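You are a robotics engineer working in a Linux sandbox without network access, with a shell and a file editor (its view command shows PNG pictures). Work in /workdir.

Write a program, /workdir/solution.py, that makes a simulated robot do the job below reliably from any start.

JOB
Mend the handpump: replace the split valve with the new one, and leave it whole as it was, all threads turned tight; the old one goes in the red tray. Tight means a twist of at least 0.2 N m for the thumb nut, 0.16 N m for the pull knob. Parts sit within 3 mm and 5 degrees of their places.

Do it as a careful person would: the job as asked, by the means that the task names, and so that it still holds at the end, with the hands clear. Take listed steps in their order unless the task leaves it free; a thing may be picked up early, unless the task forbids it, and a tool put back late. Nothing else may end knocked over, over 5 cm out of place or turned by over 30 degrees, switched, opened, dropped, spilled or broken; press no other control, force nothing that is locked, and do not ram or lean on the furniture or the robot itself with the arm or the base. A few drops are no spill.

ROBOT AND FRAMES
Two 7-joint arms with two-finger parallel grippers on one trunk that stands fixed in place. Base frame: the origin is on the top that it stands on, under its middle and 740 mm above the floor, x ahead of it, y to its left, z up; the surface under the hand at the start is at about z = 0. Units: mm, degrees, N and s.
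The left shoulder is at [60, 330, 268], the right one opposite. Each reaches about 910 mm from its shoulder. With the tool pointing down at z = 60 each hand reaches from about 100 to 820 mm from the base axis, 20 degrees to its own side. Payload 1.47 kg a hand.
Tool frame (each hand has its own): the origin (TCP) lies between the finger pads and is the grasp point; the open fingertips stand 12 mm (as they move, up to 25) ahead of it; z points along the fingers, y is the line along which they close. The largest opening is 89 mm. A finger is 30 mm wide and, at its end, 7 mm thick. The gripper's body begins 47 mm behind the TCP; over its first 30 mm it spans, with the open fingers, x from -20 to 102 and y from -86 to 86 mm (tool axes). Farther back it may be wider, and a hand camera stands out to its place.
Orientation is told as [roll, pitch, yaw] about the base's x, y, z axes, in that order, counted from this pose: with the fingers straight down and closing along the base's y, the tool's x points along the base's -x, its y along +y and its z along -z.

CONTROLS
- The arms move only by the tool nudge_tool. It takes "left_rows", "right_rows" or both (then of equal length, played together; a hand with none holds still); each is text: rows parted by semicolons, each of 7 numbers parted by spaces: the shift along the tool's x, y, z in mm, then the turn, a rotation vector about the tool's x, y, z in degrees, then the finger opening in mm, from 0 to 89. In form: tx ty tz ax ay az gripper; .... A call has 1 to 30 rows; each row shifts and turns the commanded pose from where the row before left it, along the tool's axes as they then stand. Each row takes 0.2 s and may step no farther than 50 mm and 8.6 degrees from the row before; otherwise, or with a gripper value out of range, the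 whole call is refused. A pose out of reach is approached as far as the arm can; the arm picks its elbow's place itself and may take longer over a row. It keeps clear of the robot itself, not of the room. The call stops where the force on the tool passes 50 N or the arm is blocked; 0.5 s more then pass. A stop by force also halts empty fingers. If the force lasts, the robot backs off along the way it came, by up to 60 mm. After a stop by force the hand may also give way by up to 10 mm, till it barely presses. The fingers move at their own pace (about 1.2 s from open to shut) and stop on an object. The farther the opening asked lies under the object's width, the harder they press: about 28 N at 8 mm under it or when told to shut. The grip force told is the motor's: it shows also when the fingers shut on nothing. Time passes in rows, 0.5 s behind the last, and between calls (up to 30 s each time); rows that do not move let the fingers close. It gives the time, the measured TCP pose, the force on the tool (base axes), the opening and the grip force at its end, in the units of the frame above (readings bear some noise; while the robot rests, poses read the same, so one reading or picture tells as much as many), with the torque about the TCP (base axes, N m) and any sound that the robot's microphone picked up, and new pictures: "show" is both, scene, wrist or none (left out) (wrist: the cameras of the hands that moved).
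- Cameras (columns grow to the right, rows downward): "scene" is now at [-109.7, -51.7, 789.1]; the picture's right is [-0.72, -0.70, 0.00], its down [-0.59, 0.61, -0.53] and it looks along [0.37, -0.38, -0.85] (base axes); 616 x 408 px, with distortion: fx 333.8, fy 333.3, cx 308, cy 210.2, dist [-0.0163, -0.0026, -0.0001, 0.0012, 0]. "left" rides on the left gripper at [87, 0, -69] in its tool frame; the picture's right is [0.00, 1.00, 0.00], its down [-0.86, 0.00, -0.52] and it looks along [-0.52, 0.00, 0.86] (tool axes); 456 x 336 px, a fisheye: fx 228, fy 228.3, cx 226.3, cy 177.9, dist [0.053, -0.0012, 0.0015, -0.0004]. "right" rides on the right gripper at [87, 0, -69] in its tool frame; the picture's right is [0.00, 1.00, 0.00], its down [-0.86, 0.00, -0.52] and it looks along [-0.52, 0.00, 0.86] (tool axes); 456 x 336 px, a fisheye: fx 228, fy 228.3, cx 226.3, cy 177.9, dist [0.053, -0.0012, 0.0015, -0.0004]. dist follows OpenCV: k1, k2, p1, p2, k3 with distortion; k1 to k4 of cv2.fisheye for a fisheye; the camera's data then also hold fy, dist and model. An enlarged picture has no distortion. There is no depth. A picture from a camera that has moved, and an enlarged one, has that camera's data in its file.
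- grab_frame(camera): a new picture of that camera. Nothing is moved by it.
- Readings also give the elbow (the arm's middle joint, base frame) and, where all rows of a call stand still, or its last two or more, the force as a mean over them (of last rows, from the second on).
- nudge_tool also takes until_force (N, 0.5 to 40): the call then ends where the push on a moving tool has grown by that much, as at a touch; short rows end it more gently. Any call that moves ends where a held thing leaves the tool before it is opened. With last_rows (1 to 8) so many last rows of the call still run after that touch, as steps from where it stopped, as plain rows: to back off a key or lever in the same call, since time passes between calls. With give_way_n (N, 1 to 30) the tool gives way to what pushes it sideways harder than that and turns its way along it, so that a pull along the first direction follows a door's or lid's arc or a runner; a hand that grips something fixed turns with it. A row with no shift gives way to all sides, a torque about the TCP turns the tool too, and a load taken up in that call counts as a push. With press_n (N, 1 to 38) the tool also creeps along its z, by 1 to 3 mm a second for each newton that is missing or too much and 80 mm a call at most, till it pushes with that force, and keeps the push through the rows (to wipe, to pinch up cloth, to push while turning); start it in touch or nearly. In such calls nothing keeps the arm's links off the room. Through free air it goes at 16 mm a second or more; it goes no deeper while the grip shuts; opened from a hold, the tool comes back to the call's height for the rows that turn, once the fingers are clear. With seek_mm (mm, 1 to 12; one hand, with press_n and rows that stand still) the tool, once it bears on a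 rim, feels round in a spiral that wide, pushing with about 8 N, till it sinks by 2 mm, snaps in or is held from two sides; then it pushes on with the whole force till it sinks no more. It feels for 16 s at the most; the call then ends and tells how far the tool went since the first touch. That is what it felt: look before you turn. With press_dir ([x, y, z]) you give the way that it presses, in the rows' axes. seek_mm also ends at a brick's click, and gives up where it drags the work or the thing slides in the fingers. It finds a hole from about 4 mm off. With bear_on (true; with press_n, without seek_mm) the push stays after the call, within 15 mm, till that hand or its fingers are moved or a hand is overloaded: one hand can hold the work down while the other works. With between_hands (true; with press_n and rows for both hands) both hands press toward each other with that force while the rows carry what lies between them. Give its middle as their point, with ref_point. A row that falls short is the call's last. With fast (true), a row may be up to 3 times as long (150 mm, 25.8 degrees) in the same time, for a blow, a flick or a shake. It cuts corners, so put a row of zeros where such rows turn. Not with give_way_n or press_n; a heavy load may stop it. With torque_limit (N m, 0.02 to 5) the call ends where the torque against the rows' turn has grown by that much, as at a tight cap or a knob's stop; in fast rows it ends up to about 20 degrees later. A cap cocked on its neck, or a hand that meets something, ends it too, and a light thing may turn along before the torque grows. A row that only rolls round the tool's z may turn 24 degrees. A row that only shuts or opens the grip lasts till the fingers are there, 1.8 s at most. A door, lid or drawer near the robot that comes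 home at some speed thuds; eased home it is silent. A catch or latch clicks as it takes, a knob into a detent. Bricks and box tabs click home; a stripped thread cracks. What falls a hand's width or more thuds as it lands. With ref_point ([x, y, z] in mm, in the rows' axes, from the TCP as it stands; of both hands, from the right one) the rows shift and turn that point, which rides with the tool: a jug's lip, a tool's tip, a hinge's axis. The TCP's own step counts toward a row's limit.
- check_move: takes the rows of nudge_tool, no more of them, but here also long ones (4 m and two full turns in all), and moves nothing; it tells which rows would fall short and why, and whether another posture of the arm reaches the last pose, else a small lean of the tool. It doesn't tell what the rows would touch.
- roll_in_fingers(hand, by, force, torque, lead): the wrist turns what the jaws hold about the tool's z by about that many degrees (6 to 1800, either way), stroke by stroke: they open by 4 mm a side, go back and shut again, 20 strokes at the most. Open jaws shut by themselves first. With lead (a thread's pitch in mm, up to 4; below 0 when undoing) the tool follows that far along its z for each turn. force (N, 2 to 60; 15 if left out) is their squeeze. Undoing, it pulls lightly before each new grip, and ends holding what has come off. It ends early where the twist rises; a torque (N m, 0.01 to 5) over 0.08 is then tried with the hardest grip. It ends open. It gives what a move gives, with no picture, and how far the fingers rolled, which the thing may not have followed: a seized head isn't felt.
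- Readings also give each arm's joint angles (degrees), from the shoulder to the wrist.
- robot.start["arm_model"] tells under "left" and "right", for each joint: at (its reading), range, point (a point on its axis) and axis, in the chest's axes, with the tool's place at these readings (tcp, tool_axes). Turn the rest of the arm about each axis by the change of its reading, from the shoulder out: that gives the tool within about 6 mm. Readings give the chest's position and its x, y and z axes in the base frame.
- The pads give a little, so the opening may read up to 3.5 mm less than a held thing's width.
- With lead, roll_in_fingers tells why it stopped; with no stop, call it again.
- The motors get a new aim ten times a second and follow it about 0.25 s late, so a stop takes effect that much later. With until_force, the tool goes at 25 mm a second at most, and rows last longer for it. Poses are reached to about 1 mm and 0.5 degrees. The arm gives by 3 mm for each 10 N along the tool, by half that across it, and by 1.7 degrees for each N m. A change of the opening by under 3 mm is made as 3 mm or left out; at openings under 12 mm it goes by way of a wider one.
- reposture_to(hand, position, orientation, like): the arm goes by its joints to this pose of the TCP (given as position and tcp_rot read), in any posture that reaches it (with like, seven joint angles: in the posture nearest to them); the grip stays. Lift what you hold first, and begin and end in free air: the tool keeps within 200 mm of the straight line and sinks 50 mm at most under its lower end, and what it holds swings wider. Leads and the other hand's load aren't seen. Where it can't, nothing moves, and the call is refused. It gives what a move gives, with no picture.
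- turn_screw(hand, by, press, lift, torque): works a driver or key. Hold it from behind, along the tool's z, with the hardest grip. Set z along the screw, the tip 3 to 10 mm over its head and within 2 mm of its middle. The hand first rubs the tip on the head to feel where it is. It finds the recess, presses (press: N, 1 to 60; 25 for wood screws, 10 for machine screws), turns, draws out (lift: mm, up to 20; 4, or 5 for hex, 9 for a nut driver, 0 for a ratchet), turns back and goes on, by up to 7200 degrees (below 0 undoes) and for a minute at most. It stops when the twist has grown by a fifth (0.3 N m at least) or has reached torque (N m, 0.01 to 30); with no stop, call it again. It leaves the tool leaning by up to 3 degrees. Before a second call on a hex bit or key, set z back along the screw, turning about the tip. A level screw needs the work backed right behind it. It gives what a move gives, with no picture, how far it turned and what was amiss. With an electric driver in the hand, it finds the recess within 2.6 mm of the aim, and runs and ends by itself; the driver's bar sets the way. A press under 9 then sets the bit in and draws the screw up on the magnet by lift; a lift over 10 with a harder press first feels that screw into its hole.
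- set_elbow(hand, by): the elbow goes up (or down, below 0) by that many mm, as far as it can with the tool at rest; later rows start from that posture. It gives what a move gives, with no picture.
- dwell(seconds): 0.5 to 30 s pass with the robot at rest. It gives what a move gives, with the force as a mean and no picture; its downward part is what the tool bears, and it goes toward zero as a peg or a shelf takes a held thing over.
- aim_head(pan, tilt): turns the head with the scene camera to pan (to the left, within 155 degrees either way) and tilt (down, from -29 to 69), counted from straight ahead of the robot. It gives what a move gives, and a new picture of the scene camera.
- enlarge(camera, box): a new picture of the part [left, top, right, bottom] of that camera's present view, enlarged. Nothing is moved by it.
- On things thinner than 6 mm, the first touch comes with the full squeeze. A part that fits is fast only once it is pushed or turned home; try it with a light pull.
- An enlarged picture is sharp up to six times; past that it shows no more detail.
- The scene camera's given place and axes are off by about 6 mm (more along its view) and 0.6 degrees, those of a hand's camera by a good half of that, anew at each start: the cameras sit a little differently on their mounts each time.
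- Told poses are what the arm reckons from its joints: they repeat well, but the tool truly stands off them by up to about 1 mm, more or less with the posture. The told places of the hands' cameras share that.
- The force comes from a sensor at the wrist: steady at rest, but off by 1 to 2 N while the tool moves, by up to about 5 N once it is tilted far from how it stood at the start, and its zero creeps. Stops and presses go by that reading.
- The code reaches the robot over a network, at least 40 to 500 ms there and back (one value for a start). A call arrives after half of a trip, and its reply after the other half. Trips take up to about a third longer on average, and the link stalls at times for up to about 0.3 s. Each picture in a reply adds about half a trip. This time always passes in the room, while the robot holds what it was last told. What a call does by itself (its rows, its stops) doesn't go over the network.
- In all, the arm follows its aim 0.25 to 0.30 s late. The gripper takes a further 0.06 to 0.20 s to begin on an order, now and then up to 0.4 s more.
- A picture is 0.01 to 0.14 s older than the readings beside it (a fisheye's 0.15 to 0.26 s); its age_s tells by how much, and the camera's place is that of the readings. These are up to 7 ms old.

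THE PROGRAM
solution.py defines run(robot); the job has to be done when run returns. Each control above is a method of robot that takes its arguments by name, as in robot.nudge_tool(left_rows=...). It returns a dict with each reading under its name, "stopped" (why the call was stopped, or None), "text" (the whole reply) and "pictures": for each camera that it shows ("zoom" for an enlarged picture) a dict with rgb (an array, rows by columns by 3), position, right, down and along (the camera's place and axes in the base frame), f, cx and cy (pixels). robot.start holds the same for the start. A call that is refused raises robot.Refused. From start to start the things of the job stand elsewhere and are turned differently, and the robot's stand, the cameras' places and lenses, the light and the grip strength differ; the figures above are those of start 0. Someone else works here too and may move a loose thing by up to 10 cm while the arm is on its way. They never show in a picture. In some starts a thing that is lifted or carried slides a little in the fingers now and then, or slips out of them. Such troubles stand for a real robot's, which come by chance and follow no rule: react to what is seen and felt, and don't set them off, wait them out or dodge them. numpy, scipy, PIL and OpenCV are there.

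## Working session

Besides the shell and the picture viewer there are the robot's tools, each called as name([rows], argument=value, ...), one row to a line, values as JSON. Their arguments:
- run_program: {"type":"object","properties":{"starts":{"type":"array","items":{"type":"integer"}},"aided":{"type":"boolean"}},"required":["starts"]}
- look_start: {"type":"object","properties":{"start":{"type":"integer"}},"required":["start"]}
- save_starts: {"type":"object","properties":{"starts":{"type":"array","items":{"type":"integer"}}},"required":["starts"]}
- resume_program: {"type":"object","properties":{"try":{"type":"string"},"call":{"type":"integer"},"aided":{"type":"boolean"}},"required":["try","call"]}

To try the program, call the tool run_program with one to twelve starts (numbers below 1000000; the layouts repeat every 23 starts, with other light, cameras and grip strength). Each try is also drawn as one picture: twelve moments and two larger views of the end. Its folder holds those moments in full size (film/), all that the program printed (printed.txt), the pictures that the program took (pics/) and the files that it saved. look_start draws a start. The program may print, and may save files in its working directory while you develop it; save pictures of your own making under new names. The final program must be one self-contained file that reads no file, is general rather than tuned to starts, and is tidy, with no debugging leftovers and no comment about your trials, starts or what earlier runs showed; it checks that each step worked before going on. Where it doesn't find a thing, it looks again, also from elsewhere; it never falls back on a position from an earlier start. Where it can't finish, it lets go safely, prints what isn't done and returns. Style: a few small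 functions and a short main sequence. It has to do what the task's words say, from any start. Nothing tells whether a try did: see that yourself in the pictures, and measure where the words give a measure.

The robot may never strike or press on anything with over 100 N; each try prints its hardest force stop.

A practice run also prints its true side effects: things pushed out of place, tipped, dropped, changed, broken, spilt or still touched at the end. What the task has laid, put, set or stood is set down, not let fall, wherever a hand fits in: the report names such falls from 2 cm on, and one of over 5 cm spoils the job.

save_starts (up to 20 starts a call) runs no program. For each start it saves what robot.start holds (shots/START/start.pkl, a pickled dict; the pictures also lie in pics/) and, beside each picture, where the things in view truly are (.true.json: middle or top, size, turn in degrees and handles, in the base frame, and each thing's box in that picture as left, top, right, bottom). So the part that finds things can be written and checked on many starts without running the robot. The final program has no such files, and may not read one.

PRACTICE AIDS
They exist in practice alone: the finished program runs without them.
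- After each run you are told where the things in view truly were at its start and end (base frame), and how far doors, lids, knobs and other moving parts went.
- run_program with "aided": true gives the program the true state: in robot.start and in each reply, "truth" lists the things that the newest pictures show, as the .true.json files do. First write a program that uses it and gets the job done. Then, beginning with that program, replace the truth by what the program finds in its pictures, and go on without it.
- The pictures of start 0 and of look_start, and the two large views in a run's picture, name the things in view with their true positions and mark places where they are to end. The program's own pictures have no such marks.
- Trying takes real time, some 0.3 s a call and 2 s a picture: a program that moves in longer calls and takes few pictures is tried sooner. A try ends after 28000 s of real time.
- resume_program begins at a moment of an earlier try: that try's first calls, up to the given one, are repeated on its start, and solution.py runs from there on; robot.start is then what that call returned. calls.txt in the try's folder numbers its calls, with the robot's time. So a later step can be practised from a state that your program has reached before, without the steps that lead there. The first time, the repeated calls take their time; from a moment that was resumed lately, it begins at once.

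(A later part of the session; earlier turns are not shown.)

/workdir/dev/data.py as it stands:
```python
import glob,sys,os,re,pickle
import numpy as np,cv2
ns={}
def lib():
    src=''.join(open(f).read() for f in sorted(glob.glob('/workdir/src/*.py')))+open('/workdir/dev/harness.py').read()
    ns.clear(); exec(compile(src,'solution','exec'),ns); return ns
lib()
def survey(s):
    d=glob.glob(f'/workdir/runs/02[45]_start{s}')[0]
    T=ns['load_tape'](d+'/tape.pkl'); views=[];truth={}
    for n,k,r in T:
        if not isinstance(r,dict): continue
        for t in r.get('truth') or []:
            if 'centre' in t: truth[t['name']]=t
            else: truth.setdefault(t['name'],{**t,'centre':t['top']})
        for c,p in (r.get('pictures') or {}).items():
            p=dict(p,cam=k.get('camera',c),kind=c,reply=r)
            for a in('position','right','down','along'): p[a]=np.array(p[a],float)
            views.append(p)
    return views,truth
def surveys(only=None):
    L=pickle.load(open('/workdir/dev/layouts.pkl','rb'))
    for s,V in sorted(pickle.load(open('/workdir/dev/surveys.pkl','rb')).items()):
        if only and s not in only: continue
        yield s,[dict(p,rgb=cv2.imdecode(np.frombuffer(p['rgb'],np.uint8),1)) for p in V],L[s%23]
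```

```bash
cd /workdir; cat src/d_job.py
```

```text
# ---------------------------------------------------------------- the job

class Job:
    def __init__(self, robot):
        self.robot, self.arms = robot, [Arm(robot, side) for side in ("left", "right")]
        self.nuts, self.head, self.barrel, self.old_valve, self.new_valve = new_parts()
        self.pump, self.tray = Thing("pump", 60, ROD_TOP), Thing("tray", 70, 24)
        self.kept_free = Thing("berth for the head", 60, 0)
        self.views, self.false_leads = [], []
        self.arm = self.worker = self.helper = None
        self.held, self.held_shift, self.held_turn, self.held_tilt = None, 0, 0, 0

    # ---- getting about

    def route(self, goal, *beyond):
        """A level way to over the goal, as low as leaves room: straight round, or turning the hand out in front."""
        arm = self.arm
        front = [arm.facing(arm.base + (330, 0), arm.aim[2], arm.wrist_angle(pose)) for pose in (arm.aim, goal)]
        for stops in ([], front):
            way = np.vstack([arm.aim, arm.arc([*stops, at_height(goal, arm.aim[2])], 35)])
            for z in np.arange(max(arm.aim[2], goal[2]), 490, 10):
                way[:, 2] = z
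                if self.bench.room(way, arm.base, self.held).min() > 14:
                    break
            if arm.reaches([*way[:-1:len(way) // 25 + 1], way[-1], goal, *beyond]):
                return way
        return None

    def travel(self, goal):
        """Go up as far as the way needs, across, and gently down to the pose."""
        arm, way = self.arm, self.route(goal)
        require(way is not None, "the arm finds no way there")
        arm.fly([*arm.line(way[0], 30), *way[1:]])
        if apart(goal, arm.base) < 230 and goal[2] < 150:
            arm.tuck_elbow()
        elif abs(arm.joints[2]) > 25:
            arm.raise_elbow()
        require(way[0, 2] < goal[2] + 1 or not arm.feel(goal, 6, 10), "something is in the hand's way")

    def rate(self, poses, sweep=0, room=None):
        """Poses are better the more room they leave and the less they wind the wrist or fold the arm."""
        if room is None:
            beneath = [thing for thing in self.bench.things if apart(thing.place, poses[0]) < thing.radius]
            room = self.bench.room(poses, self.arm.base, self.held, beneath)
        wrist, fold = abs(self.arm.wrist_angle(poses)) + sweep, np.maximum(135 - self.arm.stretch(poses), 0)
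        scores = np.minimum(room, 35) - 0.08 * wrist - 3 * np.maximum(wrist - 135, 0) - fold
        return np.where(fold > np.where(poses[:, 4] < 0, 42, 20), -np.inf, scores)

    def choose(self, poses, scores):
        """The best of the poses that the arm can reach from above."""
        for _ in range(40):
            pose = poses[np.argmax(scores)]
            if scores.max() > -np.inf and self.route(pose) is not None:
                return pose
            scores = np.where((abs(poses - pose) < (18, 18, 18, 10, 3)).all(1), -np.inf, scores)
        raise Trouble("the arm cannot reach the place")

    def hover(self, place, z, wrist=None, back=0):
        """Bring the hand over a place, or so far back from it; higher up where it has no room."""
        poses = np.array([self.arm.facing(place, z + up, angle) for up in (0, 50, 100, 150) for angle in range(-120, 121, 20)])
        poses[:, :2] += back * heading(poses[:, 3])
        room = self.bench.room(poses, self.arm.base, self.held)
        wish = 0.6 * (poses[:, 2] - z) + (0 if wrist is None else abs(self.arm.wrist_angle(poses) - wrist))
        self.travel(self.choose(poses, self.rate(poses, room=room) - wish - 200 * (room < 5)))

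    def rest(self, arm):
        """Swing an arm out to its side; the left one only as far as its shoulder, which then bulges forward, stays clear."""
        angles = np.linspace(bearing(arm.pose[:2] - arm.base), 90 * np.sign(arm.base[1]), 12)
        clear = (self.bench.at(self.bench.to_tall, arm.base + 100 * heading(angles - 90)) > 75) | (arm.side == "right")
        arm.swing_out(360, angles[max(np.argmin(np.r_[clear, False]) - 1, 0)])
        arm.raise_elbow()

    def use(self, arm):
        if arm is not self.arm:
            self.rest(self.arm)
            self.arm = arm

    # ---- looking

    def look_round(self):
        """Pictures of the whole table, from other places on each call. The left arm's shoulder needs room to swing out."""
        radius = 420 - len(self.views) % 30 * 4
        self.arms[1].swing_out(radius, -15)
        for arm, angles in zip(self.arms, ((-50, -20), (55, 20, -15, -50, -90))):
            for angle in angles:
                arm.swing_out(radius, angle)
                if angle in (angles[0], angles[-1]):
                    arm.raise_elbow()
                self.views.append(tinted(arm.frame()))
        self.views += [tinted(self.robot.aim_head(pan=pan, tilt=64)["pictures"]["scene"]) for pan in (55, -55, 0)]

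    def survey(self):
        """Map the table, pick the arm that has the most room, and measure the pump and the new valve with it."""
        self.look_round()
        bench = self.bench = Bench(self.views[-20:])
        self.pump.place, self.pump.yaw = bench.find(greenness, (165, 88))
        self.tray.place, self.tray.yaw = bench.find(redness, TRAY)
        posts = [(0, 0), *(arm.base for arm in self.arms)]
        ruled_out = [(place, 65) for place in (self.pump.place, *posts)] + [(place, 40) for place in self.false_leads[-2:]]
        self.new_valve.place = bench.find_valve(self.pump.place, ruled_out)
        bench.things = [self.pump, self.tray, self.new_valve]
        bench.mark_tall([(self.pump.place, 110), (self.tray.place, 90), (self.new_valve.place, 45), *((post, 100) for post in posts)])
        self.worker, self.helper = sorted(self.arms, key=lambda arm: min(apart(thing.place, arm.base) for thing in bench.things))
        self.arm = self.worker
        self.rest(self.helper)
        self.measure_pump()
        if not self.finds(self.new_valve):
            self.false_leads.append(self.new_valve.place)
            raise Trouble("the new valve is not seen")
        self.kept_free.place = np.r_[self.berth(self.head, 0)[:2], 0]
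        bench.things.append(self.kept_free)

    def measure_pump(self):
        arm = self.arm
        arm.mount, views = np.zeros(6), []
        for wrist in (-100, 0, 100):
            self.hover(self.pump.place, 270, wrist)
            views.append(arm.close_up(self.pump.place + (0, 0, 160), 85))
        pump, arm.mount = fit_pump(views, np.r_[self.pump.place[:2], self.pump.yaw])
        pump[2] = spout_side([remounted(view, arm.mount) for view in views], pump)
        self.set_seats(pump)
        for part in (*self.nuts, self.head, self.barrel, self.old_valve, self.new_valve):
            self.check_grips(part)
        for part in (*self.nuts, self.head, self.barrel, self.old_valve):
            part.place = np.r_[part.seat[:2], NUT_HOME if part in self.nuts else part.seat[2]]
            part.yaw, part.untouched = pump[2], True
            self.bench.things.append(part)

    def set_seats(self, pump):
        self.pump.place, self.pump.yaw = np.r_[pump[:2], 0], pump[2]
        for part, along, z in ((self.nuts[0], ROD_SPAN, THREAD_START), (self.nuts[1], -ROD_SPAN, THREAD_START),
                               (self.head, 0, 43), (self.barrel, 0, 28), (self.old_valve, 0, 24), (self.new_valve, 0, 24)):
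            part.seat = np.r_[on_pump(pump, along), z]

    def trust_feel(self):
        """The fingers have felt where the rods stand; that corrects the pump's place and what the camera sees."""
        first, second = (nut.seat[:2] for nut in self.nuts)
        self.arm.bias[:2] += (first + second) / 2 - self.pump.place[:2]
        self.set_seats(np.r_[(first + second) / 2, bearing(first - second)])

    def check_grips(self, part):
        """Keep those ways to hold the part in the pump that the arm reaches with room to spare, the best first."""
        for grips, part.tilt, part.sweep in part.ways:
            poses, sweep = part.poses(part.seat, self.pump.yaw + np.array(grips), part.tilt), part.sweep * TURN
            scores = self.rate(poses, part.sweep)
            good = [i for i in np.argsort(-scores)
                    if scores[i] > -np.inf and self.route(poses[i], poses[i] + sweep, poses[i] - sweep) is not None]
            if good:
                part.grips = [grips[i] for i in good if scores[i] > scores[good[0]] - 12]
                return
        raise Trouble(f"the arm cannot reach the {part.name}")

    def seat_pose(self, part, z):
        """The best pose to hold the part in the pump, with its foot at this height."""
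        return part.poses(np.r_[part.seat[:2], z], self.pump.yaw + part.grips[0], part.tilt)

    def sights(self, part, place):
        """Look for a part at a place from close by, and note just where it is if it is there."""
        with suppress(Trouble):
            if not part.upright and apart(place, part.seat) < 30:
                place = part.seat
                self.travel(self.seat_pose(part, place[2] + 70))
            else:
                require(self.bench.at(self.bench.to_tall, place[None]) > 15, "something tall stands there")
                require(apart(place, self.arm.other_base) > SHUNNED, "the other arm is in the way")
                self.hover(place, place[2] + part.hold + 70)
            view = self.arm.close_up(place + (0, 0, part.rings[0][1]), part.rings[0][0] + 22)
            found, score = fit_part(view, place, part)
            if score > part.likeness and not (part.inverted and score < fit_part(view, place, part.inverted)[1] + 0.04):
                part.place = np.r_[found, place[2]]
                if part is self.new_valve:
                    part.yaw = valve_yaw(view, part.place)
                return True
        return False

    def other_parts(self, part):
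        return [thing for thing in self.bench.things if isinstance(thing, Part) and thing is not part]

    def guesses(self, part):
        """Where to look for a part: where it was, then where wider views from several sides show its like."""
        last, pump = part.place, np.r_[self.pump.place[:2], self.pump.yaw]
        tried = [thing.place for thing in self.other_parts(part)] + [on_pump(pump, *bolt) for bolt in FOOT_BOLTS]
        yield last
        for wrist in (0, 100, -100):
            with suppress(Trouble):
                self.hover(last, 340, wrist)
                view = self.arm.close_up(np.r_[last[:2], part.rings[0][1]], 170)
                place, score = find_rings(view, last, part.rings, 150, 1.2, tried)
                if score > 0.6 * part.likeness:
                    tried.append(place)
                    yield np.r_[place, 0]

    def finds(self, part):
        return any(self.sights(part, place) for place in self.guesses(part))

    def locate(self, thing, colour, size, back=0):
        """Look for an oblong thing by its colour, round where it was, till it is seen from above; gives that view."""
        for wrist in (None, None, 90, None, -90, None):
            self.hover(thing.place, 260, wrist, back)
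            view = self.arm.close_up(thing.place, 1.6 * max(size))
            xs, ys = np.add.outer(thing.place[:2], np.arange(-50, 51) * max(size) / 30)
            place, yaw, contrast = find_patch(np.nan_to_num(colour(sample(view, view["tint"], plane(xs, ys, 20)))), xs, ys, size)
            near = apart(place, thing.place) < 5 + max(size) / 8
            if contrast > 0.25:
                thing.place, thing.yaw = np.r_[place, 0], yaw
                if near:
                    return view
        raise Trouble(f"the {thing.name} is not seen")

    # ---- taking and leaving parts

    def grips_it(self, part):
        return abs(self.arm.width - part.width) < 3.5

    def take(self, part):
        self.use(self.worker)
        self.arm.jaws(part.gap + 12)
        if not part.untouched and not self.finds(part):
            self.recover(part)
        part.untouched = False
        self.pick_up(part)

    def pick_up(self, part):
        in_pump = not part.upright and apart(part.place, part.seat) < 8
        if in_pump and part in self.nuts:
            self.unscrew(part)
        elif in_pump:
            self.grasp(part, self.seat_pose(part, part.seat[2]), part.gap)
        else:
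            self.grasp(part, self.grip_pose(part), part.gap + 12)
        self.hold(part, part.seat if in_pump else part.place)
        if part is self.head:
            self.lift_head(in_pump)
        else:
            self.arm.level(self.arm.aim[2] + 15, 4)

    def grip_pose(self, part):
        """How to take a part from the table: as it goes into the pump, if that is possible."""
        yaws = np.r_[part.yaw + np.array(part.grips), [] if part.upright else range(0, 360, 20)]
        poses = np.vstack([part.poses(part.place, yaws, tilt) for tilt in {part.tilt, 0, LEAN}])
        awkward = (poses[:, 4] != part.tilt) | (np.arange(len(poses)) % len(yaws) >= len(part.grips))
        return self.choose(poses, self.rate(poses) - 25 * awkward - 0.3 * abs(poses[:, 4] - part.tilt))

    def grasp(self, part, pose, opening):
        arm = self.arm
        arm.jaws(opening)
        self.travel(pose + 30 * UP)
        arm.centre(pose + 30 * UP)
        arm.feel(pose, 6, 4)
        if arm.pose[2] > pose[2] + 8:
            part.yaw += 50 * (part in self.nuts)
            raise Trouble(f"the fingers hit something at the {part.name}")
        arm.jaws(part.width - 10)

    def hold(self, part, place):
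        """Note how the part at this place sits in the fingers."""
        require(self.grips_it(part), f"the fingers missed the {part.name}")
        pose = self.arm.pose
        self.held, self.held_turn, self.held_tilt = part, pose[3] - part.yaw, pose[4]
        self.held_shift = (place[:2] - pose[:2]) @ heading(pose[3])

    def recover(self, part):
        """Search the whole table for a lost part. What is not there, but was lost at the pump, is felt for in its seat."""
        self.look_round()
        self.rest(self.helper)
        known = [(thing.place, min(thing.radius, 30) + 12) for thing in self.other_parts(part)]
        place = self.bench.find_brass(self.views[-10:], known + [(lead, 30) for lead in self.false_leads[-2:]])
        if place is None:
            require(apart(part.place, self.pump.place) < 90, f"the {part.name} is not seen")
            part.place = part.seat.copy()
            return
        self.false_leads.append(place)
        self.fetch(part, place)
        self.use(self.worker)
        require(self.finds(part), f"the {part.name} is not seen")

    def fetch(self, part, place):
        """Bring a stray part to the working arm, with the other if it lies close to that, and a quarter turn nearer to upright."""
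        if apart(place, self.helper.base) <= SHUNNED:
            self.use(self.helper)
        stray = next((form for form in (part, part.inverted) if form and self.sights(form, place)), part.fallen)
        require(stray, f"the {part.name} is not seen")
        if stray is part.fallen:
            stray.place = place
            view = self.locate(stray, brassiness, stray.size, 75)
            stray.yaw = hub_side(view, stray.place, stray.yaw)
        part.place = stray.place
        self.false_leads.pop()
        if stray is not part or self.arm is self.helper:
            self.pick_up(stray)
            self.park(stray)

    def stand_up(self, pose):
        """Lower the tipped part till it rests on its rim, and let it settle."""
        arm, part = self.arm, self.held
        self.travel(pose + 30 * UP)
        require(arm.feel(pose - 22 * UP, 3), f"the {part.name} does not touch down")
        self.held, part.upright.place = None, np.r_[arm.pose[:2], 0]
        arm.jaws(part.gap + 12)
        arm.fly(arm.line(arm.aim + np.r_[50 * heading(pose[3]), 100, 0, 0], 20))

    def lift_head(self, in_pump):
        """The head, the gasket and the guide plate come along on the plunger."""
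        empty = self.arm.bears()
        self.arm.level(350 if in_pump else 185, 5)
        require(self.arm.bears() - empty > 4.5, "the head does not hang on the plunger")

    def let_go(self, z):
        part, arm = self.held, self.arm
        require(self.grips_it(part), f"the {part.name} has slipped out")
        part.place = np.r_[arm.pose[:2] + self.held_shift * heading(arm.pose[3]), z]
        part.yaw, self.held = arm.pose[3] - self.held_turn, None
        arm.jaws(part.gap)
        arm.level(z + max(part.height, part.stalk) + 43, 15)

    def set_down(self, pose):
        self.travel(pose + 15 * UP)
        require(self.arm.feel(pose - 12 * UP, 4), f"the {self.held.name} does not touch down")
        self.let_go(0)

    def berth(self, part, tilt):
        """A pose that stands the part on bare wood and leaves room for the work to come."""
        bench, arm = self.bench, self.arm
        spots = bench.cells[::3, ::3][bench.to_edge[::3, ::3] > min(part.radius, 35) + 22]
        spots = spots[(spots[:, 0] > 80) & (apart(spots, (0, 0)) > part.radius + 150)]
        for user in (arm, self.worker):
            spots = spots[(abs(apart(spots, user.base) - 410) < 195) & (apart(spots, user.other_base) > SHUNNED + 10)]
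        yaws = [self.pump.yaw + part.grips[0]] if part is self.head else range(0, 360, 30)
        poses = np.vstack([part.poses(spots, yaw, tilt) for yaw in yaws])
        room = bench.room(poses, arm.base, part, [self.kept_free if part is self.head else part.upright])
        require((room > 8).any(), f"there is no room for the {part.name}")
        crowding = sum(np.maximum(part.radius + (115 if part.height > 30 else 80) - apart(poses, thing.place), 0)
                       for thing in (self.pump, self.tray, self.new_valve) if thing is not part)
        crowding += sum(weight * np.maximum(gap - apart(arm.wrist_place(poses), post), 0)
                        for post, gap, weight in ((arm.base, 250, 1), (arm.other_base, 350, 0.5), ((0, 0), 170, 2)))
        regrip = wrap(part.grips[0] - self.held_turn) / 2 if part is self.new_valve else 0
        scores = self.rate(poses + regrip * TURN, abs(regrip), room) + 0.4 * np.minimum(bench.at(bench.to_edge, poses), 80)
        return self.choose(poses[room > 8], (scores - 0.6 * crowding - 0.05 * apart(poses, arm.pose))[room > 8])

    def park(self, part):
        pose = self.berth(part, min(self.held_tilt + part.tip, 66))
        try:
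            (self.stand_up if part.tip else self.set_down)(pose)
        except Trouble:
            if self.grips_it(part):
                self.bench.things.append(Thing("something in the way", 40, 30, np.r_[pose[:2], 0]))
            raise

    def discard(self, part):
        """Lay the held part in the tray, off its middle or with the hand leaning if that is easier to reach."""
        self.locate(self.tray, redness, TRAY)
        tray = np.r_[self.tray.place[:2], self.tray.yaw]
        spots = np.array([np.r_[on_pump(tray, along, across), 4] for along in (0, -20, 20) for across in (0, -9, 9)])
        poses = np.vstack([part.poses(spots, yaw, tilt) for yaw in range(0, 360, 20) for tilt in {self.held_tilt, LEAN}])
        awkward = 2 * np.maximum(SHUNNED + 5 - apart(poses, self.arm.other_base), 0) + abs(poses[:, 4] - self.held_tilt)
        self.set_down(self.choose(poses, self.rate(poses) - 0.5 * apart(poses, tray) - awkward))
        self.locate(self.tray, redness, TRAY)
        require(apart(part.place, self.tray.place) < 40, f"the {part.name} is not in the tray")

    # ---- putting the pump together

    def insert(self, part, force=8):
        """Lower the held part to its seat, feeling round for it if need be."""
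        arm, grips = self.arm, np.array(part.grips)
        grip = grips[np.argmin(abs(wrap(grips - self.held_turn)))]
        if abs(wrap(grip - self.held_turn)) < 5:
            grip = self.held_turn
        require(grip == self.held_turn or part is not self.new_valve, "the valve is held the wrong way round")
        require(abs(self.held_shift) < 4 and self.held_tilt == part.tilt, f"the {part.name} is held askew")
        pose = part.poses(part.seat, self.pump.yaw + grip, part.tilt)
        pose[:2] -= self.held_shift * heading(pose[3])
        self.travel(pose + 20 * UP)
        arm.centre(pose + 20 * UP)
        require(arm.feel(pose - 5 * UP, force), f"the {part.name} finds no seat")
        if arm.pose[2] > pose[2] + 3:
            arm.seek()
        require(abs(arm.pose[2] - pose[2]) < 3, f"the {part.name} does not go to its seat")
        self.let_go(part.seat[2])

    def fit_valve(self, valve):
        self.insert(valve)
        require(self.finds(valve), "the valve is not seen")
        require(apart(valve.place, valve.seat) < 2.5 and abs(wrap(valve.yaw - self.pump.yaw)) < 4.5, "the valve sits askew")

    def thread_head(self, head):
        """Hang the head over the rods by what its holes show and lower it; tells whether the rods went through."""
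        arm = self.arm
        arm.level(345, 5)
        for _ in range(3):
            weight, ears = arm.bears(), arm.pose[:3] + (0, 0, EAR_TOP - head.hold)
            guess = np.r_[ears[:2], arm.pose[3] - self.held_turn]
            seen = np.mean([ear_holes(arm.close_up(ears, 75), guess, ears[2]) for _ in range(2)], 0)
            self.held_turn, error = arm.pose[3] - seen[2], np.r_[head.seat[:2] - seen[:2], 0, wrap(self.pump.yaw - seen[2]), 0]
            arm.centre(arm.pose + error)
            if np.linalg.norm(error) < 1.2:
                break
        upper, lower = at_height(arm.pose, 310), np.r_[0.65 * arm.pose[:2] + 0.35 * head.seat[:2], 275, arm.pose[3:]]
        return all(not arm.feel(goal, 3) and arm.bears() > weight - 2 for goal in (upper, lower))

    def fit_head(self, head):
        """Lower the head onto the barrel, push the plunger down upright, and try the knob's thread."""
        arm, home = self.arm, head.seat[2] + head.hold
        self.travel(np.r_[head.seat[:2], 345, self.pump.yaw + self.held_turn, self.held_tilt])
        require(any(self.thread_head(head) for _ in range(4)), "the head catches on the rods")
        arm.feel(at_height(arm.aim, home + HEAD_RISE - 5), 4)
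        require(arm.pose[2] < home + HEAD_RISE + 6, "the head does not sit on the barrel")
        axis = head.seat[:2] - self.held_shift * heading(arm.pose[3])
        arm.centre(np.r_[axis, arm.pose[2:]])
        arm.feel(at_height(arm.aim, home), 12)
        require(arm.pose[2] < home + 8, "the plunger does not go down")
        unwound, tight = arm.aim.copy(), self.wind(KNOB_TWIST, 60)
        arm.play([arm.aim + min(wrap(unwound[3] - arm.aim[3]), 8) * TURN])
        self.let_go(head.seat[2])
        require(tight, "the knob does not get tight")

    def gauge(self, nut):
        """Feel the nut's height with the fingertips astride its rod; end with the open jaws round it."""
        arm, over = self.arm, self.seat_pose(nut, THREAD_START + 18)
        arm.jaws(nut.gap)
        if apart(arm.pose, over) > 5:
            self.travel(over)
        arm.centre(over)
        arm.jaws(14)
        require(arm.feel(over - 20 * UP, 3), f"the {nut.name} is not felt on its rod")
        arm.play([arm.aim - 1.5 * UP] * 2)
        nut.home = nut.home or arm.pose[2]
        nut.place[2] = NUT_HOME + arm.pose[2] - nut.home
        arm.play([arm.aim + 5 * UP] * 2, [14, nut.gap])
        require(not arm.feel(at_height(over, nut.place[2] + nut.hold), 6, 4), f"the fingers hit something at the {nut.name}")

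    def stroke(self, nut, sense, pace=20, **options):
        """Let the nut go, go back, grip it and turn it: undoing with sense 1, under a light pull; else under a light push."""
        arm, start = self.arm, self.seat_pose(nut, nut.place[2]) - sense * nut.sweep * TURN
        back = start + np.outer(np.linspace(wrap(arm.aim[3] - start[3]), 0, 5), TURN)
        arm.play([arm.aim, arm.aim, *back, start], [arm.grip] + [nut.gap] * 6 + [nut.width - 10])
        self.feel_rod(nut)
        angles = np.arange(2 * nut.sweep, 0, -pace)[::-1]
        stopped = arm.play(start + sense * (1.5 * UP + np.outer(angles, TURN + PITCH / 360 * UP)), **options)
        self.feel_rod(nut)
        if not stopped:
            arm.aim[:3] += 0.3 * (arm.pose[:3] - GIVE * arm.force - arm.aim[:3])
        nut.place[2] = np.clip(nut.place[2] + PITCH * wrap(arm.pose[3] - start[3]) / 360, NUT_HOME - 2, THREAD_START)
        return stopped

    def feel_rod(self, nut):
        """Jaws that are shut on a nut have its rod midway between them."""
        require(self.grips_it(nut), f"the fingers missed the {nut.name}")
        across = heading(self.arm.pose[3] + 90)
        nut.seat[:2] += 0.3 * across * (across @ (self.arm.pose[:2] - nut.seat[:2]))
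        nut.place[:2] = nut.seat[:2]

    def unscrew(self, nut):
        self.gauge(nut)
        for _ in range(2000 // nut.sweep):
            self.stroke(nut, 1)
            loose = nut.place[2] > THREAD_START - 1.5 and self.arm.force[2] > -2
            if loose and not self.arm.feel(self.arm.aim + 5 * UP, 5, 1):
                return
        raise Trouble(f"the {nut.name} does not come off")

    def wind(self, twist, most):
        """Turn on clockwise in small steps; tells whether the twist rose to this much."""
        for _ in range(int(most / 2)):
            if self.arm.twist >= twist:
                break
            self.arm.play([self.arm.aim - 2 * TURN] * 2)
        return self.arm.twist >= twist

    def start_nut(self, nut):
        """Screw the nut on till it stands just over the guide plate, which one nut alone would tip."""
        self.insert(nut, 4)
        for _ in range(5):
            self.gauge(nut)
            if nut.place[2] < NUT_HOME + 0.8:
                return
            for _ in range(int(min(nut.place[2] - NUT_HOME - 0.3, 6) / (PITCH * 2 * nut.sweep / 360))):
                require(not (self.stroke(nut, -1, torque_limit=0.25) and self.wind(0.2, 8)), f"the {nut.name} binds")
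        raise Trouble(f"the {nut.name} does not run down")

    def tighten(self, nut, twist):
        self.gauge(nut)
        tight = any(self.stroke(nut, -1, 4, torque_limit=0.8 * twist + 0.04) and self.wind(twist, 8)
                    for _ in range(800 // nut.sweep))
        self.arm.jaws(nut.gap)
        require(tight and abs(nut.place[2] - NUT_HOME) < 2.5, f"the {nut.name} does not get tight in its place")

    # ---- steps and their upsets

    def shift(self, part, put):
        if self.held and (self.held is not part or self.arm is self.helper or put not in (self.park, self.discard)):
            self.park(self.held)
        if not self.held:
            self.take(part)
        put(part)

    def take_stock(self):
        """After an upset: a part that has left the fingers is to be looked for below them."""
        part, arm = self.held, self.arm
        if part and not self.grips_it(part):
            part = part.upright or part
            over_seat = apart(arm.pose, part.seat) < 8
            part.place, self.held = np.r_[arm.pose[:2], part.seat[2] * over_seat], None
        if arm and not self.held and arm.grip < arm.width + 2:
            arm.jaws(min(arm.width + 10, 89))
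            arm.level(arm.aim[2] + 50, 10)

    def manage(self, name, step, *args):
        """Do a step, in up to eight tries."""
        for _ in range(8):
            try:
                self.take_stock()
                step(*args)
                return True
            except (Trouble, self.robot.Refused) as trouble:
                print(f"{name}: {trouble}")
        return False

    def withdraw(self):
        if self.held:
            self.park(self.held)
        if self.arm:
            self.arm.level(max(self.arm.aim[2], 400))

    def lower_here(self):
        """The last resort: lower what is held till it rests on something, and let it go."""
        if self.held:
            self.arm.feel(at_height(self.arm.aim, self.held.hold - 5), 4, 4)
            self.let_go(self.arm.pose[2] - self.held.hold)


def run(robot):
    job = Job(robot)
    first, second = job.nuts
    steps = [("find the pump, the new valve and the tray", job.survey),
             ("take off the first nut", job.shift, first, job.park),
             ("take off the second nut", job.shift, second, job.park),
             ("note where the rods were felt", job.trust_feel),
             ("lift off the head", job.shift, job.head, job.park),
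             ("lift out the barrel", job.shift, job.barrel, job.park),
             ("put the split valve in the tray", job.shift, job.old_valve, job.discard),
             ("put in the new valve", job.shift, job.new_valve, job.fit_valve),
             ("put back the barrel", job.shift, job.barrel, job.insert),
             ("put back the head", job.shift, job.head, job.fit_head),
             ("run down the second nut", job.shift, second, job.start_nut),
             ("run down the first nut", job.shift, first, job.start_nut),
             ("make the first nut snug", job.tighten, first, 0.12),
             ("tighten the second nut", job.tighten, second, NUT_TWIST),
             ("tighten the first nut", job.tighten, first, NUT_TWIST),
             ("try the second nut again", job.tighten, second, NUT_TWIST)]
    while steps and job.manage(*steps[0]):
        steps.pop(0)
    if not job.manage("clear the hand", job.withdraw):
        job.manage("let go", job.lower_here)
    print("Not done: " + "; ".join(name for name, *_ in steps) if steps else "The pump is mended.")
```

```bash
cd /workdir; cat src/b_camera.py src/c_bench.py
```

```text
# ---------------------------------------------------------------- pictures

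def project(view, points):
    """Pixel (column, row) of points in the base frame; far outside the picture for points behind the camera."""
    x, y, z = np.moveaxis((points - view["position"]) @ np.array([view["right"], view["down"], view["along"]]).T, -1, 0)
    k = view.get("dist", np.zeros(5))
    if view.get("model") == "fisheye":
        radius = np.hypot(x, y) + 1e-9
        angle = np.arctan2(radius, z)
        scale = angle * np.polyval([k[3], k[2], k[1], k[0], 1], np.minimum(angle, 1.4) ** 2) / radius
        u, v = x * scale, y * scale
    else:
        u, v = x / np.maximum(z, 1e-3), y / np.maximum(z, 1e-3)
        square = np.minimum(u * u + v * v, 2)
        scale = np.polyval([k[4], k[1], k[0], 1], square)
        u, v = (u * scale + 2 * k[2] * u * v + k[3] * (square + 2 * u * u),
                v * scale + 2 * k[3] * u * v + k[2] * (square + 2 * v * v))
    return np.stack([view["cx"] + view["f"] * u, view["cy"] + view.get("fy", view["f"]) * v], -1)


def tinted(picture):
    """The picture with its colours as (redness, blueness, brightness) relative to the table's wood."""
    view = dict(picture, position=np.array(picture["position"], float))
    red, green, blue = np.moveaxis(np.log(picture["rgb"].astype(np.float32) + 4), -1, 0)
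    tint = np.dstack([red - green, blue - green, (red + green + blue) / 3])
    pixels = tint[::2, ::2].reshape(-1, 3)
    ahead = sample(view, tint, plane(np.arange(-20, 260, 5.0), np.arange(-220, 220, 5.0), 0)).reshape(-1, 3)
    warm = ahead[(ahead[:, 0] > 0.18) & (ahead[:, 0] < 0.75) & (ahead[:, 1] < -0.15)]
    wood = np.median(warm, 0) if len(warm) > 1000 else np.float32([0.35, -0.4, np.median(pixels[:, 2])])
    for reach in (0.12, 0.09, 0.07):
        near = np.hypot(*(pixels[:, :2] - wood[:2]).T) < reach
        if near.mean() > 0.01:
            wood = np.median(pixels[near], 0)
    view["tint"] = tint - wood
    return view


def sample(view, image, points):
    """The image's values at points of the base frame, given as an array of rows and columns; NaN outside it."""
    where = project(view, points).astype(np.float32)
    return cv2.remap(image, where, None, cv2.INTER_LINEAR, borderMode=cv2.BORDER_CONSTANT, borderValue=(np.nan,) * 3)


def plane(xs, ys, z):
    return np.stack(np.broadcast_arrays(xs[:, None], ys[None, :], z), -1)


def bare_wood(view):
    """1 where the picture shows the bare table top."""
    red, blue, bright = np.moveaxis(cv2.GaussianBlur(view["tint"], (0, 0), 0.8), -1, 0)
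    wood = (abs(red + 0.02) < 0.13) & (blue > -0.17) & (blue < 0.2) & (bright > -1.1) & (bright < 0.7)
    return ndimage.binary_opening(ndimage.binary_closing(wood), iterations=2).astype(np.float32)


def fused(views, xs, ys, z=5):
    """The colours of a level plane by the vote of the views. Grey, as of the robot in the way, has no vote."""
    colours = np.array([sample(view, view["tint"], plane(xs, ys, z)) for view in views])
    colours[(colours[..., 0] < -0.15) & (colours[..., 0] > -0.48) & (colours[..., 1] > 0.15)] = np.nan
    colours[:, np.isfinite(colours[..., 0]).sum(0) < min(2, len(views))] = (-0.35, 0.4, 0)
    return np.nanmedian(colours, 0)


def greenness(colours):
    return np.exp(-0.5 * (((colours - (-0.63, 0.15, -0.3)) / (0.15, 0.25, 0.7)) ** 2).sum(-1))


def redness(colours):
    return np.exp(-0.5 * (((colours - (0.6, 0.2, -0.1)) / (0.2, 0.2, 0.6)) ** 2).sum(-1))


def brassiness(colours):
    """Brass is yellower than the wood, in its gleam as in its shade."""
    red, blue = colours[..., 0], colours[..., 1]
    return np.clip((-red - blue - 0.15) / 0.2, 0, 1) * (blue < 0.05) * (red > -0.42)


def brass_map(views):
    """For each cell of the table, the share of the views that show brass there."""
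    votes = np.array([brassiness(sample(view, view["tint"], plane(XS, YS, 10))) for view in views])
    return ndimage.gaussian_filter(np.nansum(votes, 0) / np.maximum(np.isfinite(votes).sum(0), 3), 2)


def peak(scores, xs, ys):
    """The place of the highest score, between the cells, and that score."""
    i, j = np.unravel_index(np.argmax(scores), scores.shape)
    place = []
    for line, k, axis in ((scores[:, j], i, xs), (scores[i], j, ys)):
        before, top, after = line[np.clip([k - 1, k, k + 1], 0, len(line) - 1)]
        place.append(axis[k] + (axis[1] - axis[0]) * 0.5 * (after - before) / (2 * top - before - after + 1e-9))
    return np.array(place), scores[i, j]


def find_patch(image, xs, ys, size):
    """The rectangle of this size that stands out most in the image: place, turn of its first side, contrast."""
    half = np.array(size) / 2 / (xs[1] - xs[0])
    reach = np.arange(-int(np.hypot(*half)) - 5, int(np.hypot(*half)) + 6)
    offsets, best = plane(reach, reach, 0)[..., :2], (None, 0, -1)
    for turn in range(0, 180, 5):
        beyond = np.maximum(abs(offsets @ heading(turn)) - half[0], abs(offsets @ heading(turn + 90)) - half[1])
        inside, around = np.clip(0.5 - 0.8 * beyond, 0, 1), np.clip(2 - 0.8 * abs(beyond - 2.5), 0, 1)
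        kernel = inside / inside.sum() - around / around.sum()
        place, score = peak(cv2.filter2D(image.astype(np.float32), -1, kernel, borderType=cv2.BORDER_CONSTANT), xs, ys)
        if score > best[2]:
            best = place, turn, score
    return best


def hub_side(view, place, yaw):
    """The yaw of a lying nut's axis, counted toward its hub."""
    ends = place + np.multiply.outer((1, -1), np.outer(np.arange(6, 12, 0.5), np.r_[heading(yaw), 0])) + (0, 0, 13)
    return yaw + 180 * np.argmax(np.nansum(brassiness(sample(view, view["tint"], ends)), 1))


def find_rings(view, guess, rings, reach, cell, taken=()):
    """Where level circles (radius, height and, if off the axis, x and y) best fit the view's edges, and how well (0 to 1)."""
    steps, total = int(reach / cell), 0
    for radius, z, *offset in rings:
        rim = int(radius / cell) + 3
        xs, ys = np.add.outer(guess[:2] + (offset or 0), np.arange(-steps - rim, steps + rim + 1) * cell)
        patch = sample(view, view["tint"], plane(xs, ys, z))
        along_x, along_y = np.nan_to_num(np.gradient(cv2.GaussianBlur(patch * (1.5, 1.5, 1), (0, 0), 1), axis=(0, 1)))
        edges = ((along_x + 1j * along_y) ** 2).sum(-1) / ((along_x ** 2 + along_y ** 2).sum(-1) + 0.04 ** 2)
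        offset = np.add.outer(np.arange(-rim, rim + 1), 1j * np.arange(-rim, rim + 1))
        ring = np.exp(-0.5 * ((abs(offset) - radius / cell) / 0.8) ** 2)
        total += signal.fftconvolve(edges, ring * np.exp(-2j * np.angle(offset)) / ring.sum(), "valid").real
    xs, ys = np.add.outer(guess[:2], np.arange(-steps, steps + 1) * cell)
    for place in taken:
        total[apart(plane(xs, ys, 0), place) < 20] = 0
    return peak(total / len(rings), xs, ys)


def fit_part(view, place, part):
    """Just where a part stands near this place, and how like it the thing there looks."""
    return find_rings(view, place, [(radius, place[2] + z) for radius, z in part.rings], 12, 0.4)


def remounted(view, mount, bias=0):
    """The view with its camera shifted and turned, in its own axes, by the six numbers of the mount."""
    axes = np.array([view["right"], view["down"], view["along"]])
    right, down, along = Rotation.from_rotvec(mount[3:], degrees=True).as_matrix() @ axes
    return dict(view, position=view["position"] + mount[:3] @ axes + bias, right=right, down=down, along=along)


def on_pump(pump, along, across=0):
    """A place given along the line of the pump's tie rods and across it; the pump is (x, y, yaw)."""
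    return pump[:2] + along * heading(pump[2]) + across * heading(pump[2] + 90)


def fit_pump(views, pump):
    """The pump's place and the hand camera's mount, from its nuts and foot bolts seen from several sides."""
    nuts = [(along, 0, [(12.8, 163.6), (4.4, 164.2)]) for along in (-ROD_SPAN, ROD_SPAN)]
    bolts = [(along, across, [(5.3, 13.6)]) for along, across in FOOT_BOLTS]
    fit = np.r_[pump, np.zeros(6)]

    def misfit(guess):
        errors = [(project(remounted(view, guess[3:]), np.r_[on_pump(guess, along, across), z]) - pixel)
                  * (view["position"][2] - z) / view["f"] for view, along, across, z, pixel in seen]
        return np.r_[np.ravel(errors) / 0.4, guess[3:6] / 4, guess[6:] / 0.4]

    for marks, reach in ((nuts, 18), (nuts + bolts, 6), (nuts + bolts, 2.5)):
        seen = []
        for view in views:
            true_view = remounted(view, fit[3:])
            for along, across, rings in marks:
                place, score = find_rings(true_view, on_pump(fit, along, across), rings, reach, 0.4)
                if score > 0.5:
                    seen.append((view, along, across, rings[0][1], project(true_view, np.r_[place, rings[0][1]])))
        fit = optimize.least_squares(misfit, fit, loss="soft_l1").x
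    require((abs(misfit(fit)[:-6]).reshape(-1, 2).max(1) < 3).sum() >= 7, "the pump's nuts and bolts are not seen")
    return fit[:3], fit[3:]


def spout_side(views, pump):
    """The pump's yaw, counted so that its spout points a quarter turn clockwise from it."""
    green = []
    for side in (-1, 1):
        spout = np.array([[np.r_[on_pump(pump, along, side * across), 118] for across in range(48, 70, 3)]
                          for along in (-3, 0, 3)])
        seen = [greenness(sample(view, view["tint"], spout)).mean() for view in views]
        green.append(np.nansum(np.square(seen)))
    return pump[2] + 180 * np.argmax(green)


def valve_yaw(view, place):
    """A valve's yaw, told by the gap in the thin dark cut round its flap."""
    points = place[:2] + np.arange(15.5, 21.5, 0.25)[:, None, None] * heading(np.arange(360))
    bright = sample(view, view["tint"], np.dstack([points, np.full(points.shape[:2], place[2] + 4)]))[..., 2]
    cut = np.nan_to_num(np.minimum(bright[:-8], bright[8:]) - bright[4:-4]).max(0)
    cut = np.clip(cut / np.median(cut), 0.3, 0.6)
    return np.argmin(ndimage.gaussian_filter1d(cut, 30, mode="wrap")) - 90


def ear_holes(view, guess, z):
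    """The middle and the yaw (x, y, yaw) of the hanging head, from the holes in its ears, under those of the guide plate."""
    pairs = [np.outer((-ROD_SPAN, ROD_SPAN), heading(guess[2] + turn)) for turn in range(-24, 25, 2)]
    fits = [find_rings(view, guess, [(5.25, z + up, *ear) for ear in ears for up in (0, 36.5)], 12, 1) for ears in pairs]
    best = np.argmax([score for _, score in fits])
    (first, second), scores = zip(*(find_rings(view, fits[best][0] + ear, [(5.25, z)], 3.5, 0.3) for ear in pairs[best]))
    scale, camera = 2 * ROD_SPAN / apart(first, second), view["position"][:2]
    require(min(scores) > 0.35 and abs(scale - 1) < 0.05, "the holes in the head's ears are not seen")
    return np.r_[camera + ((first + second) / 2 - camera) * scale, guess[2] + wrap(bearing(second - first) - guess[2])]


# ---------------------------------------------------------------- the bench

@dataclass(eq=False)
class Thing:
    """Something on the table, as an upright cylinder; its place is the middle of its foot."""
    name: str
    radius: float
    height: float
    place: np.ndarray = None
    yaw: float = 0
    stalk: float = 0    # the height of a thin upper part


@dataclass(eq=False)
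class Part(Thing):
    hold: float = 0     # the TCP's height over its foot in the grip
    width: float = 0    # where it is gripped
    gap: float = 0      # the opening to take it and let it go
    rings: tuple = ()   # round edges to know it by: radius, height over its foot
    likeness: float = 0.5
    ways: tuple = ()    # ways to hold it in the pump, the plainest first, each as the three that follow
    grips: tuple = ()   # the tool's yaws, from the pump's, at which the hand fits there
    tilt: float = 0
    sweep: int = 0      # how far a nut is turned to either side of that yaw
    fallen: Thing = None    # the same part lying on its side
    inverted: Thing = None  # and lying upside down
    upright: Thing = None   # of those two: the part as it should stand
    tip: int = 0        # of those two: how far the hand tips it to set it down
    size: tuple = ()    # of a part on its side: along its axis and across it
    seat: np.ndarray = None
    untouched: bool = False
    home: float = None  # of a nut: the TCP's height with the fingertips on it, as it was found

    def __post_init__(self):
        self.fallen, self.inverted = (form and replace(form, upright=self) for form in (self.fallen, self.inverted))

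    def poses(self, places, yaws, tilt):
        """The tool's poses that hold the part at these places, with these yaws; a tilted finger has a lower corner."""
        x, y, z = np.transpose(places)
        return np.stack(np.broadcast_arrays(x, y, z + self.hold + 0.2 * abs(tilt), yaws, tilt), -1)


def new_parts():
    between_rods = [((33, -33, 147, -147), tilt, 0) for tilt in (0, -3)]
    beside_knob = [((0, 180), 0, 40), ((27, -27, 153, -153), -3, 11)]
    fallen_nut = Part("fallen nut", 16, 26, hold=28, width=24.5, gap=38, grips=(0,), tilt=LEAN, tip=66, size=(13, 26))
    inverted_nut = Part("upside-down nut", 16, 17, hold=28, width=24.5, gap=38, grips=range(0, 360, 20), tilt=LEAN, tip=81,
                        rings=((12.8, 12.6), (4.4, 16.6)))
    fallen_barrel = Part("fallen barrel", 43, 52, hold=35, width=51.5, gap=77, grips=(0, 180), tilt=LEAN, tip=66, size=(70, 52))
    nuts = [Part(f"{which} thumb nut", 13, 17, hold=31, width=24.5, gap=33, rings=((12.8, 16.6), (4.4, 16.6)),
                 ways=beside_knob, fallen=fallen_nut, inverted=inverted_nut) for which in ("first", "second")]
    head = Part("head", 75, 75, stalk=177, hold=165, width=39.5, gap=60, rings=((20, 164), (18, 171), (16, 174)),
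                likeness=0.3, ways=[((90, -90), 0, 0)])
    barrel = Part("barrel", 27, 68, hold=76, width=51.5, gap=68, rings=((26, 68), (23, 68)), likeness=0.65,
                  ways=between_rods, fallen=fallen_barrel)
    valves = [Part(f"{which} valve", 26, 19, hold=35, width=16, gap=26, rings=((26, 4), (13, 8), (8, 19)), ways=between_rods)
              for which in ("split", "new")]
    return nuts, head, barrel, *valves


class Bench:
    """A map of the table top. What is neither bare wood nor a known thing counts as tall."""

    def __init__(self, views):
        self.cells, self.colours, self.brass, self.things = plane(XS, YS, 0), fused(views, XS, YS), brass_map(views), []
        votes = sum((sample(view, bare_wood(view), self.cells) > 0.5) * 1 for view in views)
        wood = ndimage.binary_opening(votes >= 2, iterations=3)
        patches = ndimage.label(wood)[0]
        table = patches == np.argmax(np.bincount(patches[wood]))
        self.top = cv2.fillConvexPoly(table * np.uint8(0), cv2.convexHull(cv2.findNonZero(table * np.uint8(1))), 1) > 0
        self.bare = ndimage.binary_opening(table & (votes >= 3), iterations=3)
        self.to_edge = 4 * ndimage.distance_transform_edt(self.bare)

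    def near_wood(self, reach):
        return self.top & (4 * ndimage.distance_transform_edt(~self.bare) < reach)

    def find(self, colour, size):
        """The likeliest place and turn of an oblong thing of this colour and size."""
        place, turn, _ = find_patch(colour(self.colours) * self.near_wood(size[1] / 2 + 20), XS, YS, size)
        return np.r_[place, 0], turn

    def find_valve(self, pump, ruled_out):
        """The likeliest place of the new valve: a disc that is yellower and lighter than the table on all its sides."""
        red, blue, bright = np.moveaxis(self.colours, -1, 0)
        ring = np.uint8(abs(np.hypot(*np.mgrid[-10:11, -10:11]) - 9.5) < 0.5)
        scores = np.min([cv2.GaussianBlur(image, (0, 0), 2.7) - cv2.dilate(cv2.GaussianBlur(image, (0, 0), 1.2), ring)
                         for image in (-blue - abs(red), bright - blue - abs(red))], 0)
        scores *= self.near_wood(46) * np.exp(-(apart(self.cells, pump + (100, 0, 0)) / 500) ** 2)
        for place, radius in ruled_out:
            scores[apart(self.cells, place) < radius] = 0
        return np.r_[peak(scores, XS, YS)[0], 0]

    def find_brass(self, views, ruled_out):
        """The likeliest place where brass has come to lie since the map was made, if any."""
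        scores = brass_map(views) * self.near_wood(60) * (self.to_tall > 15) * (ndimage.maximum_filter(self.brass, 7) < 0.12)
        for place, radius in ruled_out:
            scores[apart(self.cells, place) < radius] = 0
        place, score = peak(ndimage.gaussian_filter(scores, 1), XS, YS)
        return np.r_[place, 0] if score > 0.14 else None

    def mark_tall(self, known):
        unknown = self.top & ~self.bare
        for place, radius in known:
            unknown &= apart(self.cells, place) > radius
        self.to_tall = 4 * ndimage.distance_transform_edt(~ndimage.binary_opening(unknown, iterations=5))

    @staticmethod
    def at(image, xy):
        return ndimage.map_coordinates(image, [(xy[..., 0] - XS[0]) / 4, (xy[..., 1] - YS[0]) / 4], order=0, mode="nearest")

    def room(self, poses, base, load=None, skip=()):
        """For each pose, the least gap that the hand and its load leave to what stands on the table."""
        out, side, back, radius, up = np.array(HAND + ([(0, 0, 0, load.radius, -load.hold)] if load else [])).T[..., None]
        tilt = np.outer(np.arange(len(up)) < len(HAND), np.radians(poses[:, 4]))
        sin, cos = np.sin(tilt), np.cos(tilt)
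        offsets = out * cos - up * sin, side, back
        directions = heading(poses[:, 3] + 180), heading(poses[:, 3] + 90), heading(bearing(base - poses[:, :2]))
        middle = poses[:, :2] + sum(offset[..., None] * direction for offset, direction in zip(offsets, directions))
        bottom = poses[:, 2] + up * cos + out * sin - radius * abs(sin)
        gaps = [np.maximum(self.at(self.to_tall, middle) - radius, bottom - TALL)]
        gaps += [np.maximum(apart(middle, thing.place) - girth - radius, bottom - thing.place[2] - height)
                 for thing in self.things if thing is not load and thing not in skip
                 for girth, height in ((thing.radius, thing.height), (min(thing.radius, 25), thing.stalk))]
        return np.min(gaps, (0, 1))
```

```bash
cd /workdir; cat dev/tp.py; cat lg.sh; cat mk2.sh; cat dev/ed.py; ls -d */ | head -30; ls tries 2>/dev/null | tail -15
```

```text
import sys,glob; sys.path.insert(0,'/workdir/dev')
from data import *
d=glob.glob('/workdir/runs/'+sys.argv[1])[0]; a,b=int(sys.argv[2]),int(sys.argv[3]); side=sys.argv[4] if len(sys.argv)>4 else 'right'
for i,(n,k,r) in enumerate(ns['load_tape'](d+'/tape.pkl')):
    if a<=i<=b:
        if isinstance(r,dict) and side+'_position' in r:
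            rows=k.get(side+'_rows','')
            print(i,n[:5],len(rows.split(';')),{x:y for x,y in k.items() if 'rows' not in x},r['t'],r[side+'_position'],r[side+'_tcp_rot'],'F',r[side+'_contact_force'],'T',r[side+'_ft_torque'][2],'w',r[side+'_width'],(r['stopped'] or '')[:70])
        else: print(i,n,str(r.get('text') if isinstance(r,dict) else r)[:200].replace('\n',' '))
#!/bin/bash
# usage: lg.sh RUNFOLDER [pattern to drop]
grep -v "${2:-stroke\|travel}" runs/$1/log.txt | grep -v "> stops so far: [0-9]*\(, the hardest at [0-9]* N\)\?$" | cut -c1-210
#!/bin/bash
# usage: mk2.sh extra.py  -> solution.py = src/*.py + harness + extra
cat src/*.py dev/harness.py "$@" > solution.py
def sub(f,*pairs):
    f='/workdir/'+f; s=open(f).read()
    for a,b in zip(pairs[::2],pairs[1::2]):
        assert s.count(a)==1,(f,a,s.count(a)); s=s.replace(a,b)
    open(f,'w').write(s)
def between(f,a,b,new):
    """replace from a up to (not including) b"""
    f='/workdir/'+f; s=open(f).read(); assert s.count(a)==1,(a,s.count(a)); i=s.index(a); j=s.index(b,i+1) if b else len(s)
    open(f,'w').write(s[:i]+new+s[j:])
dev/
pics/
runs/
shots/
src/
src_old1/
start0/
view/
```

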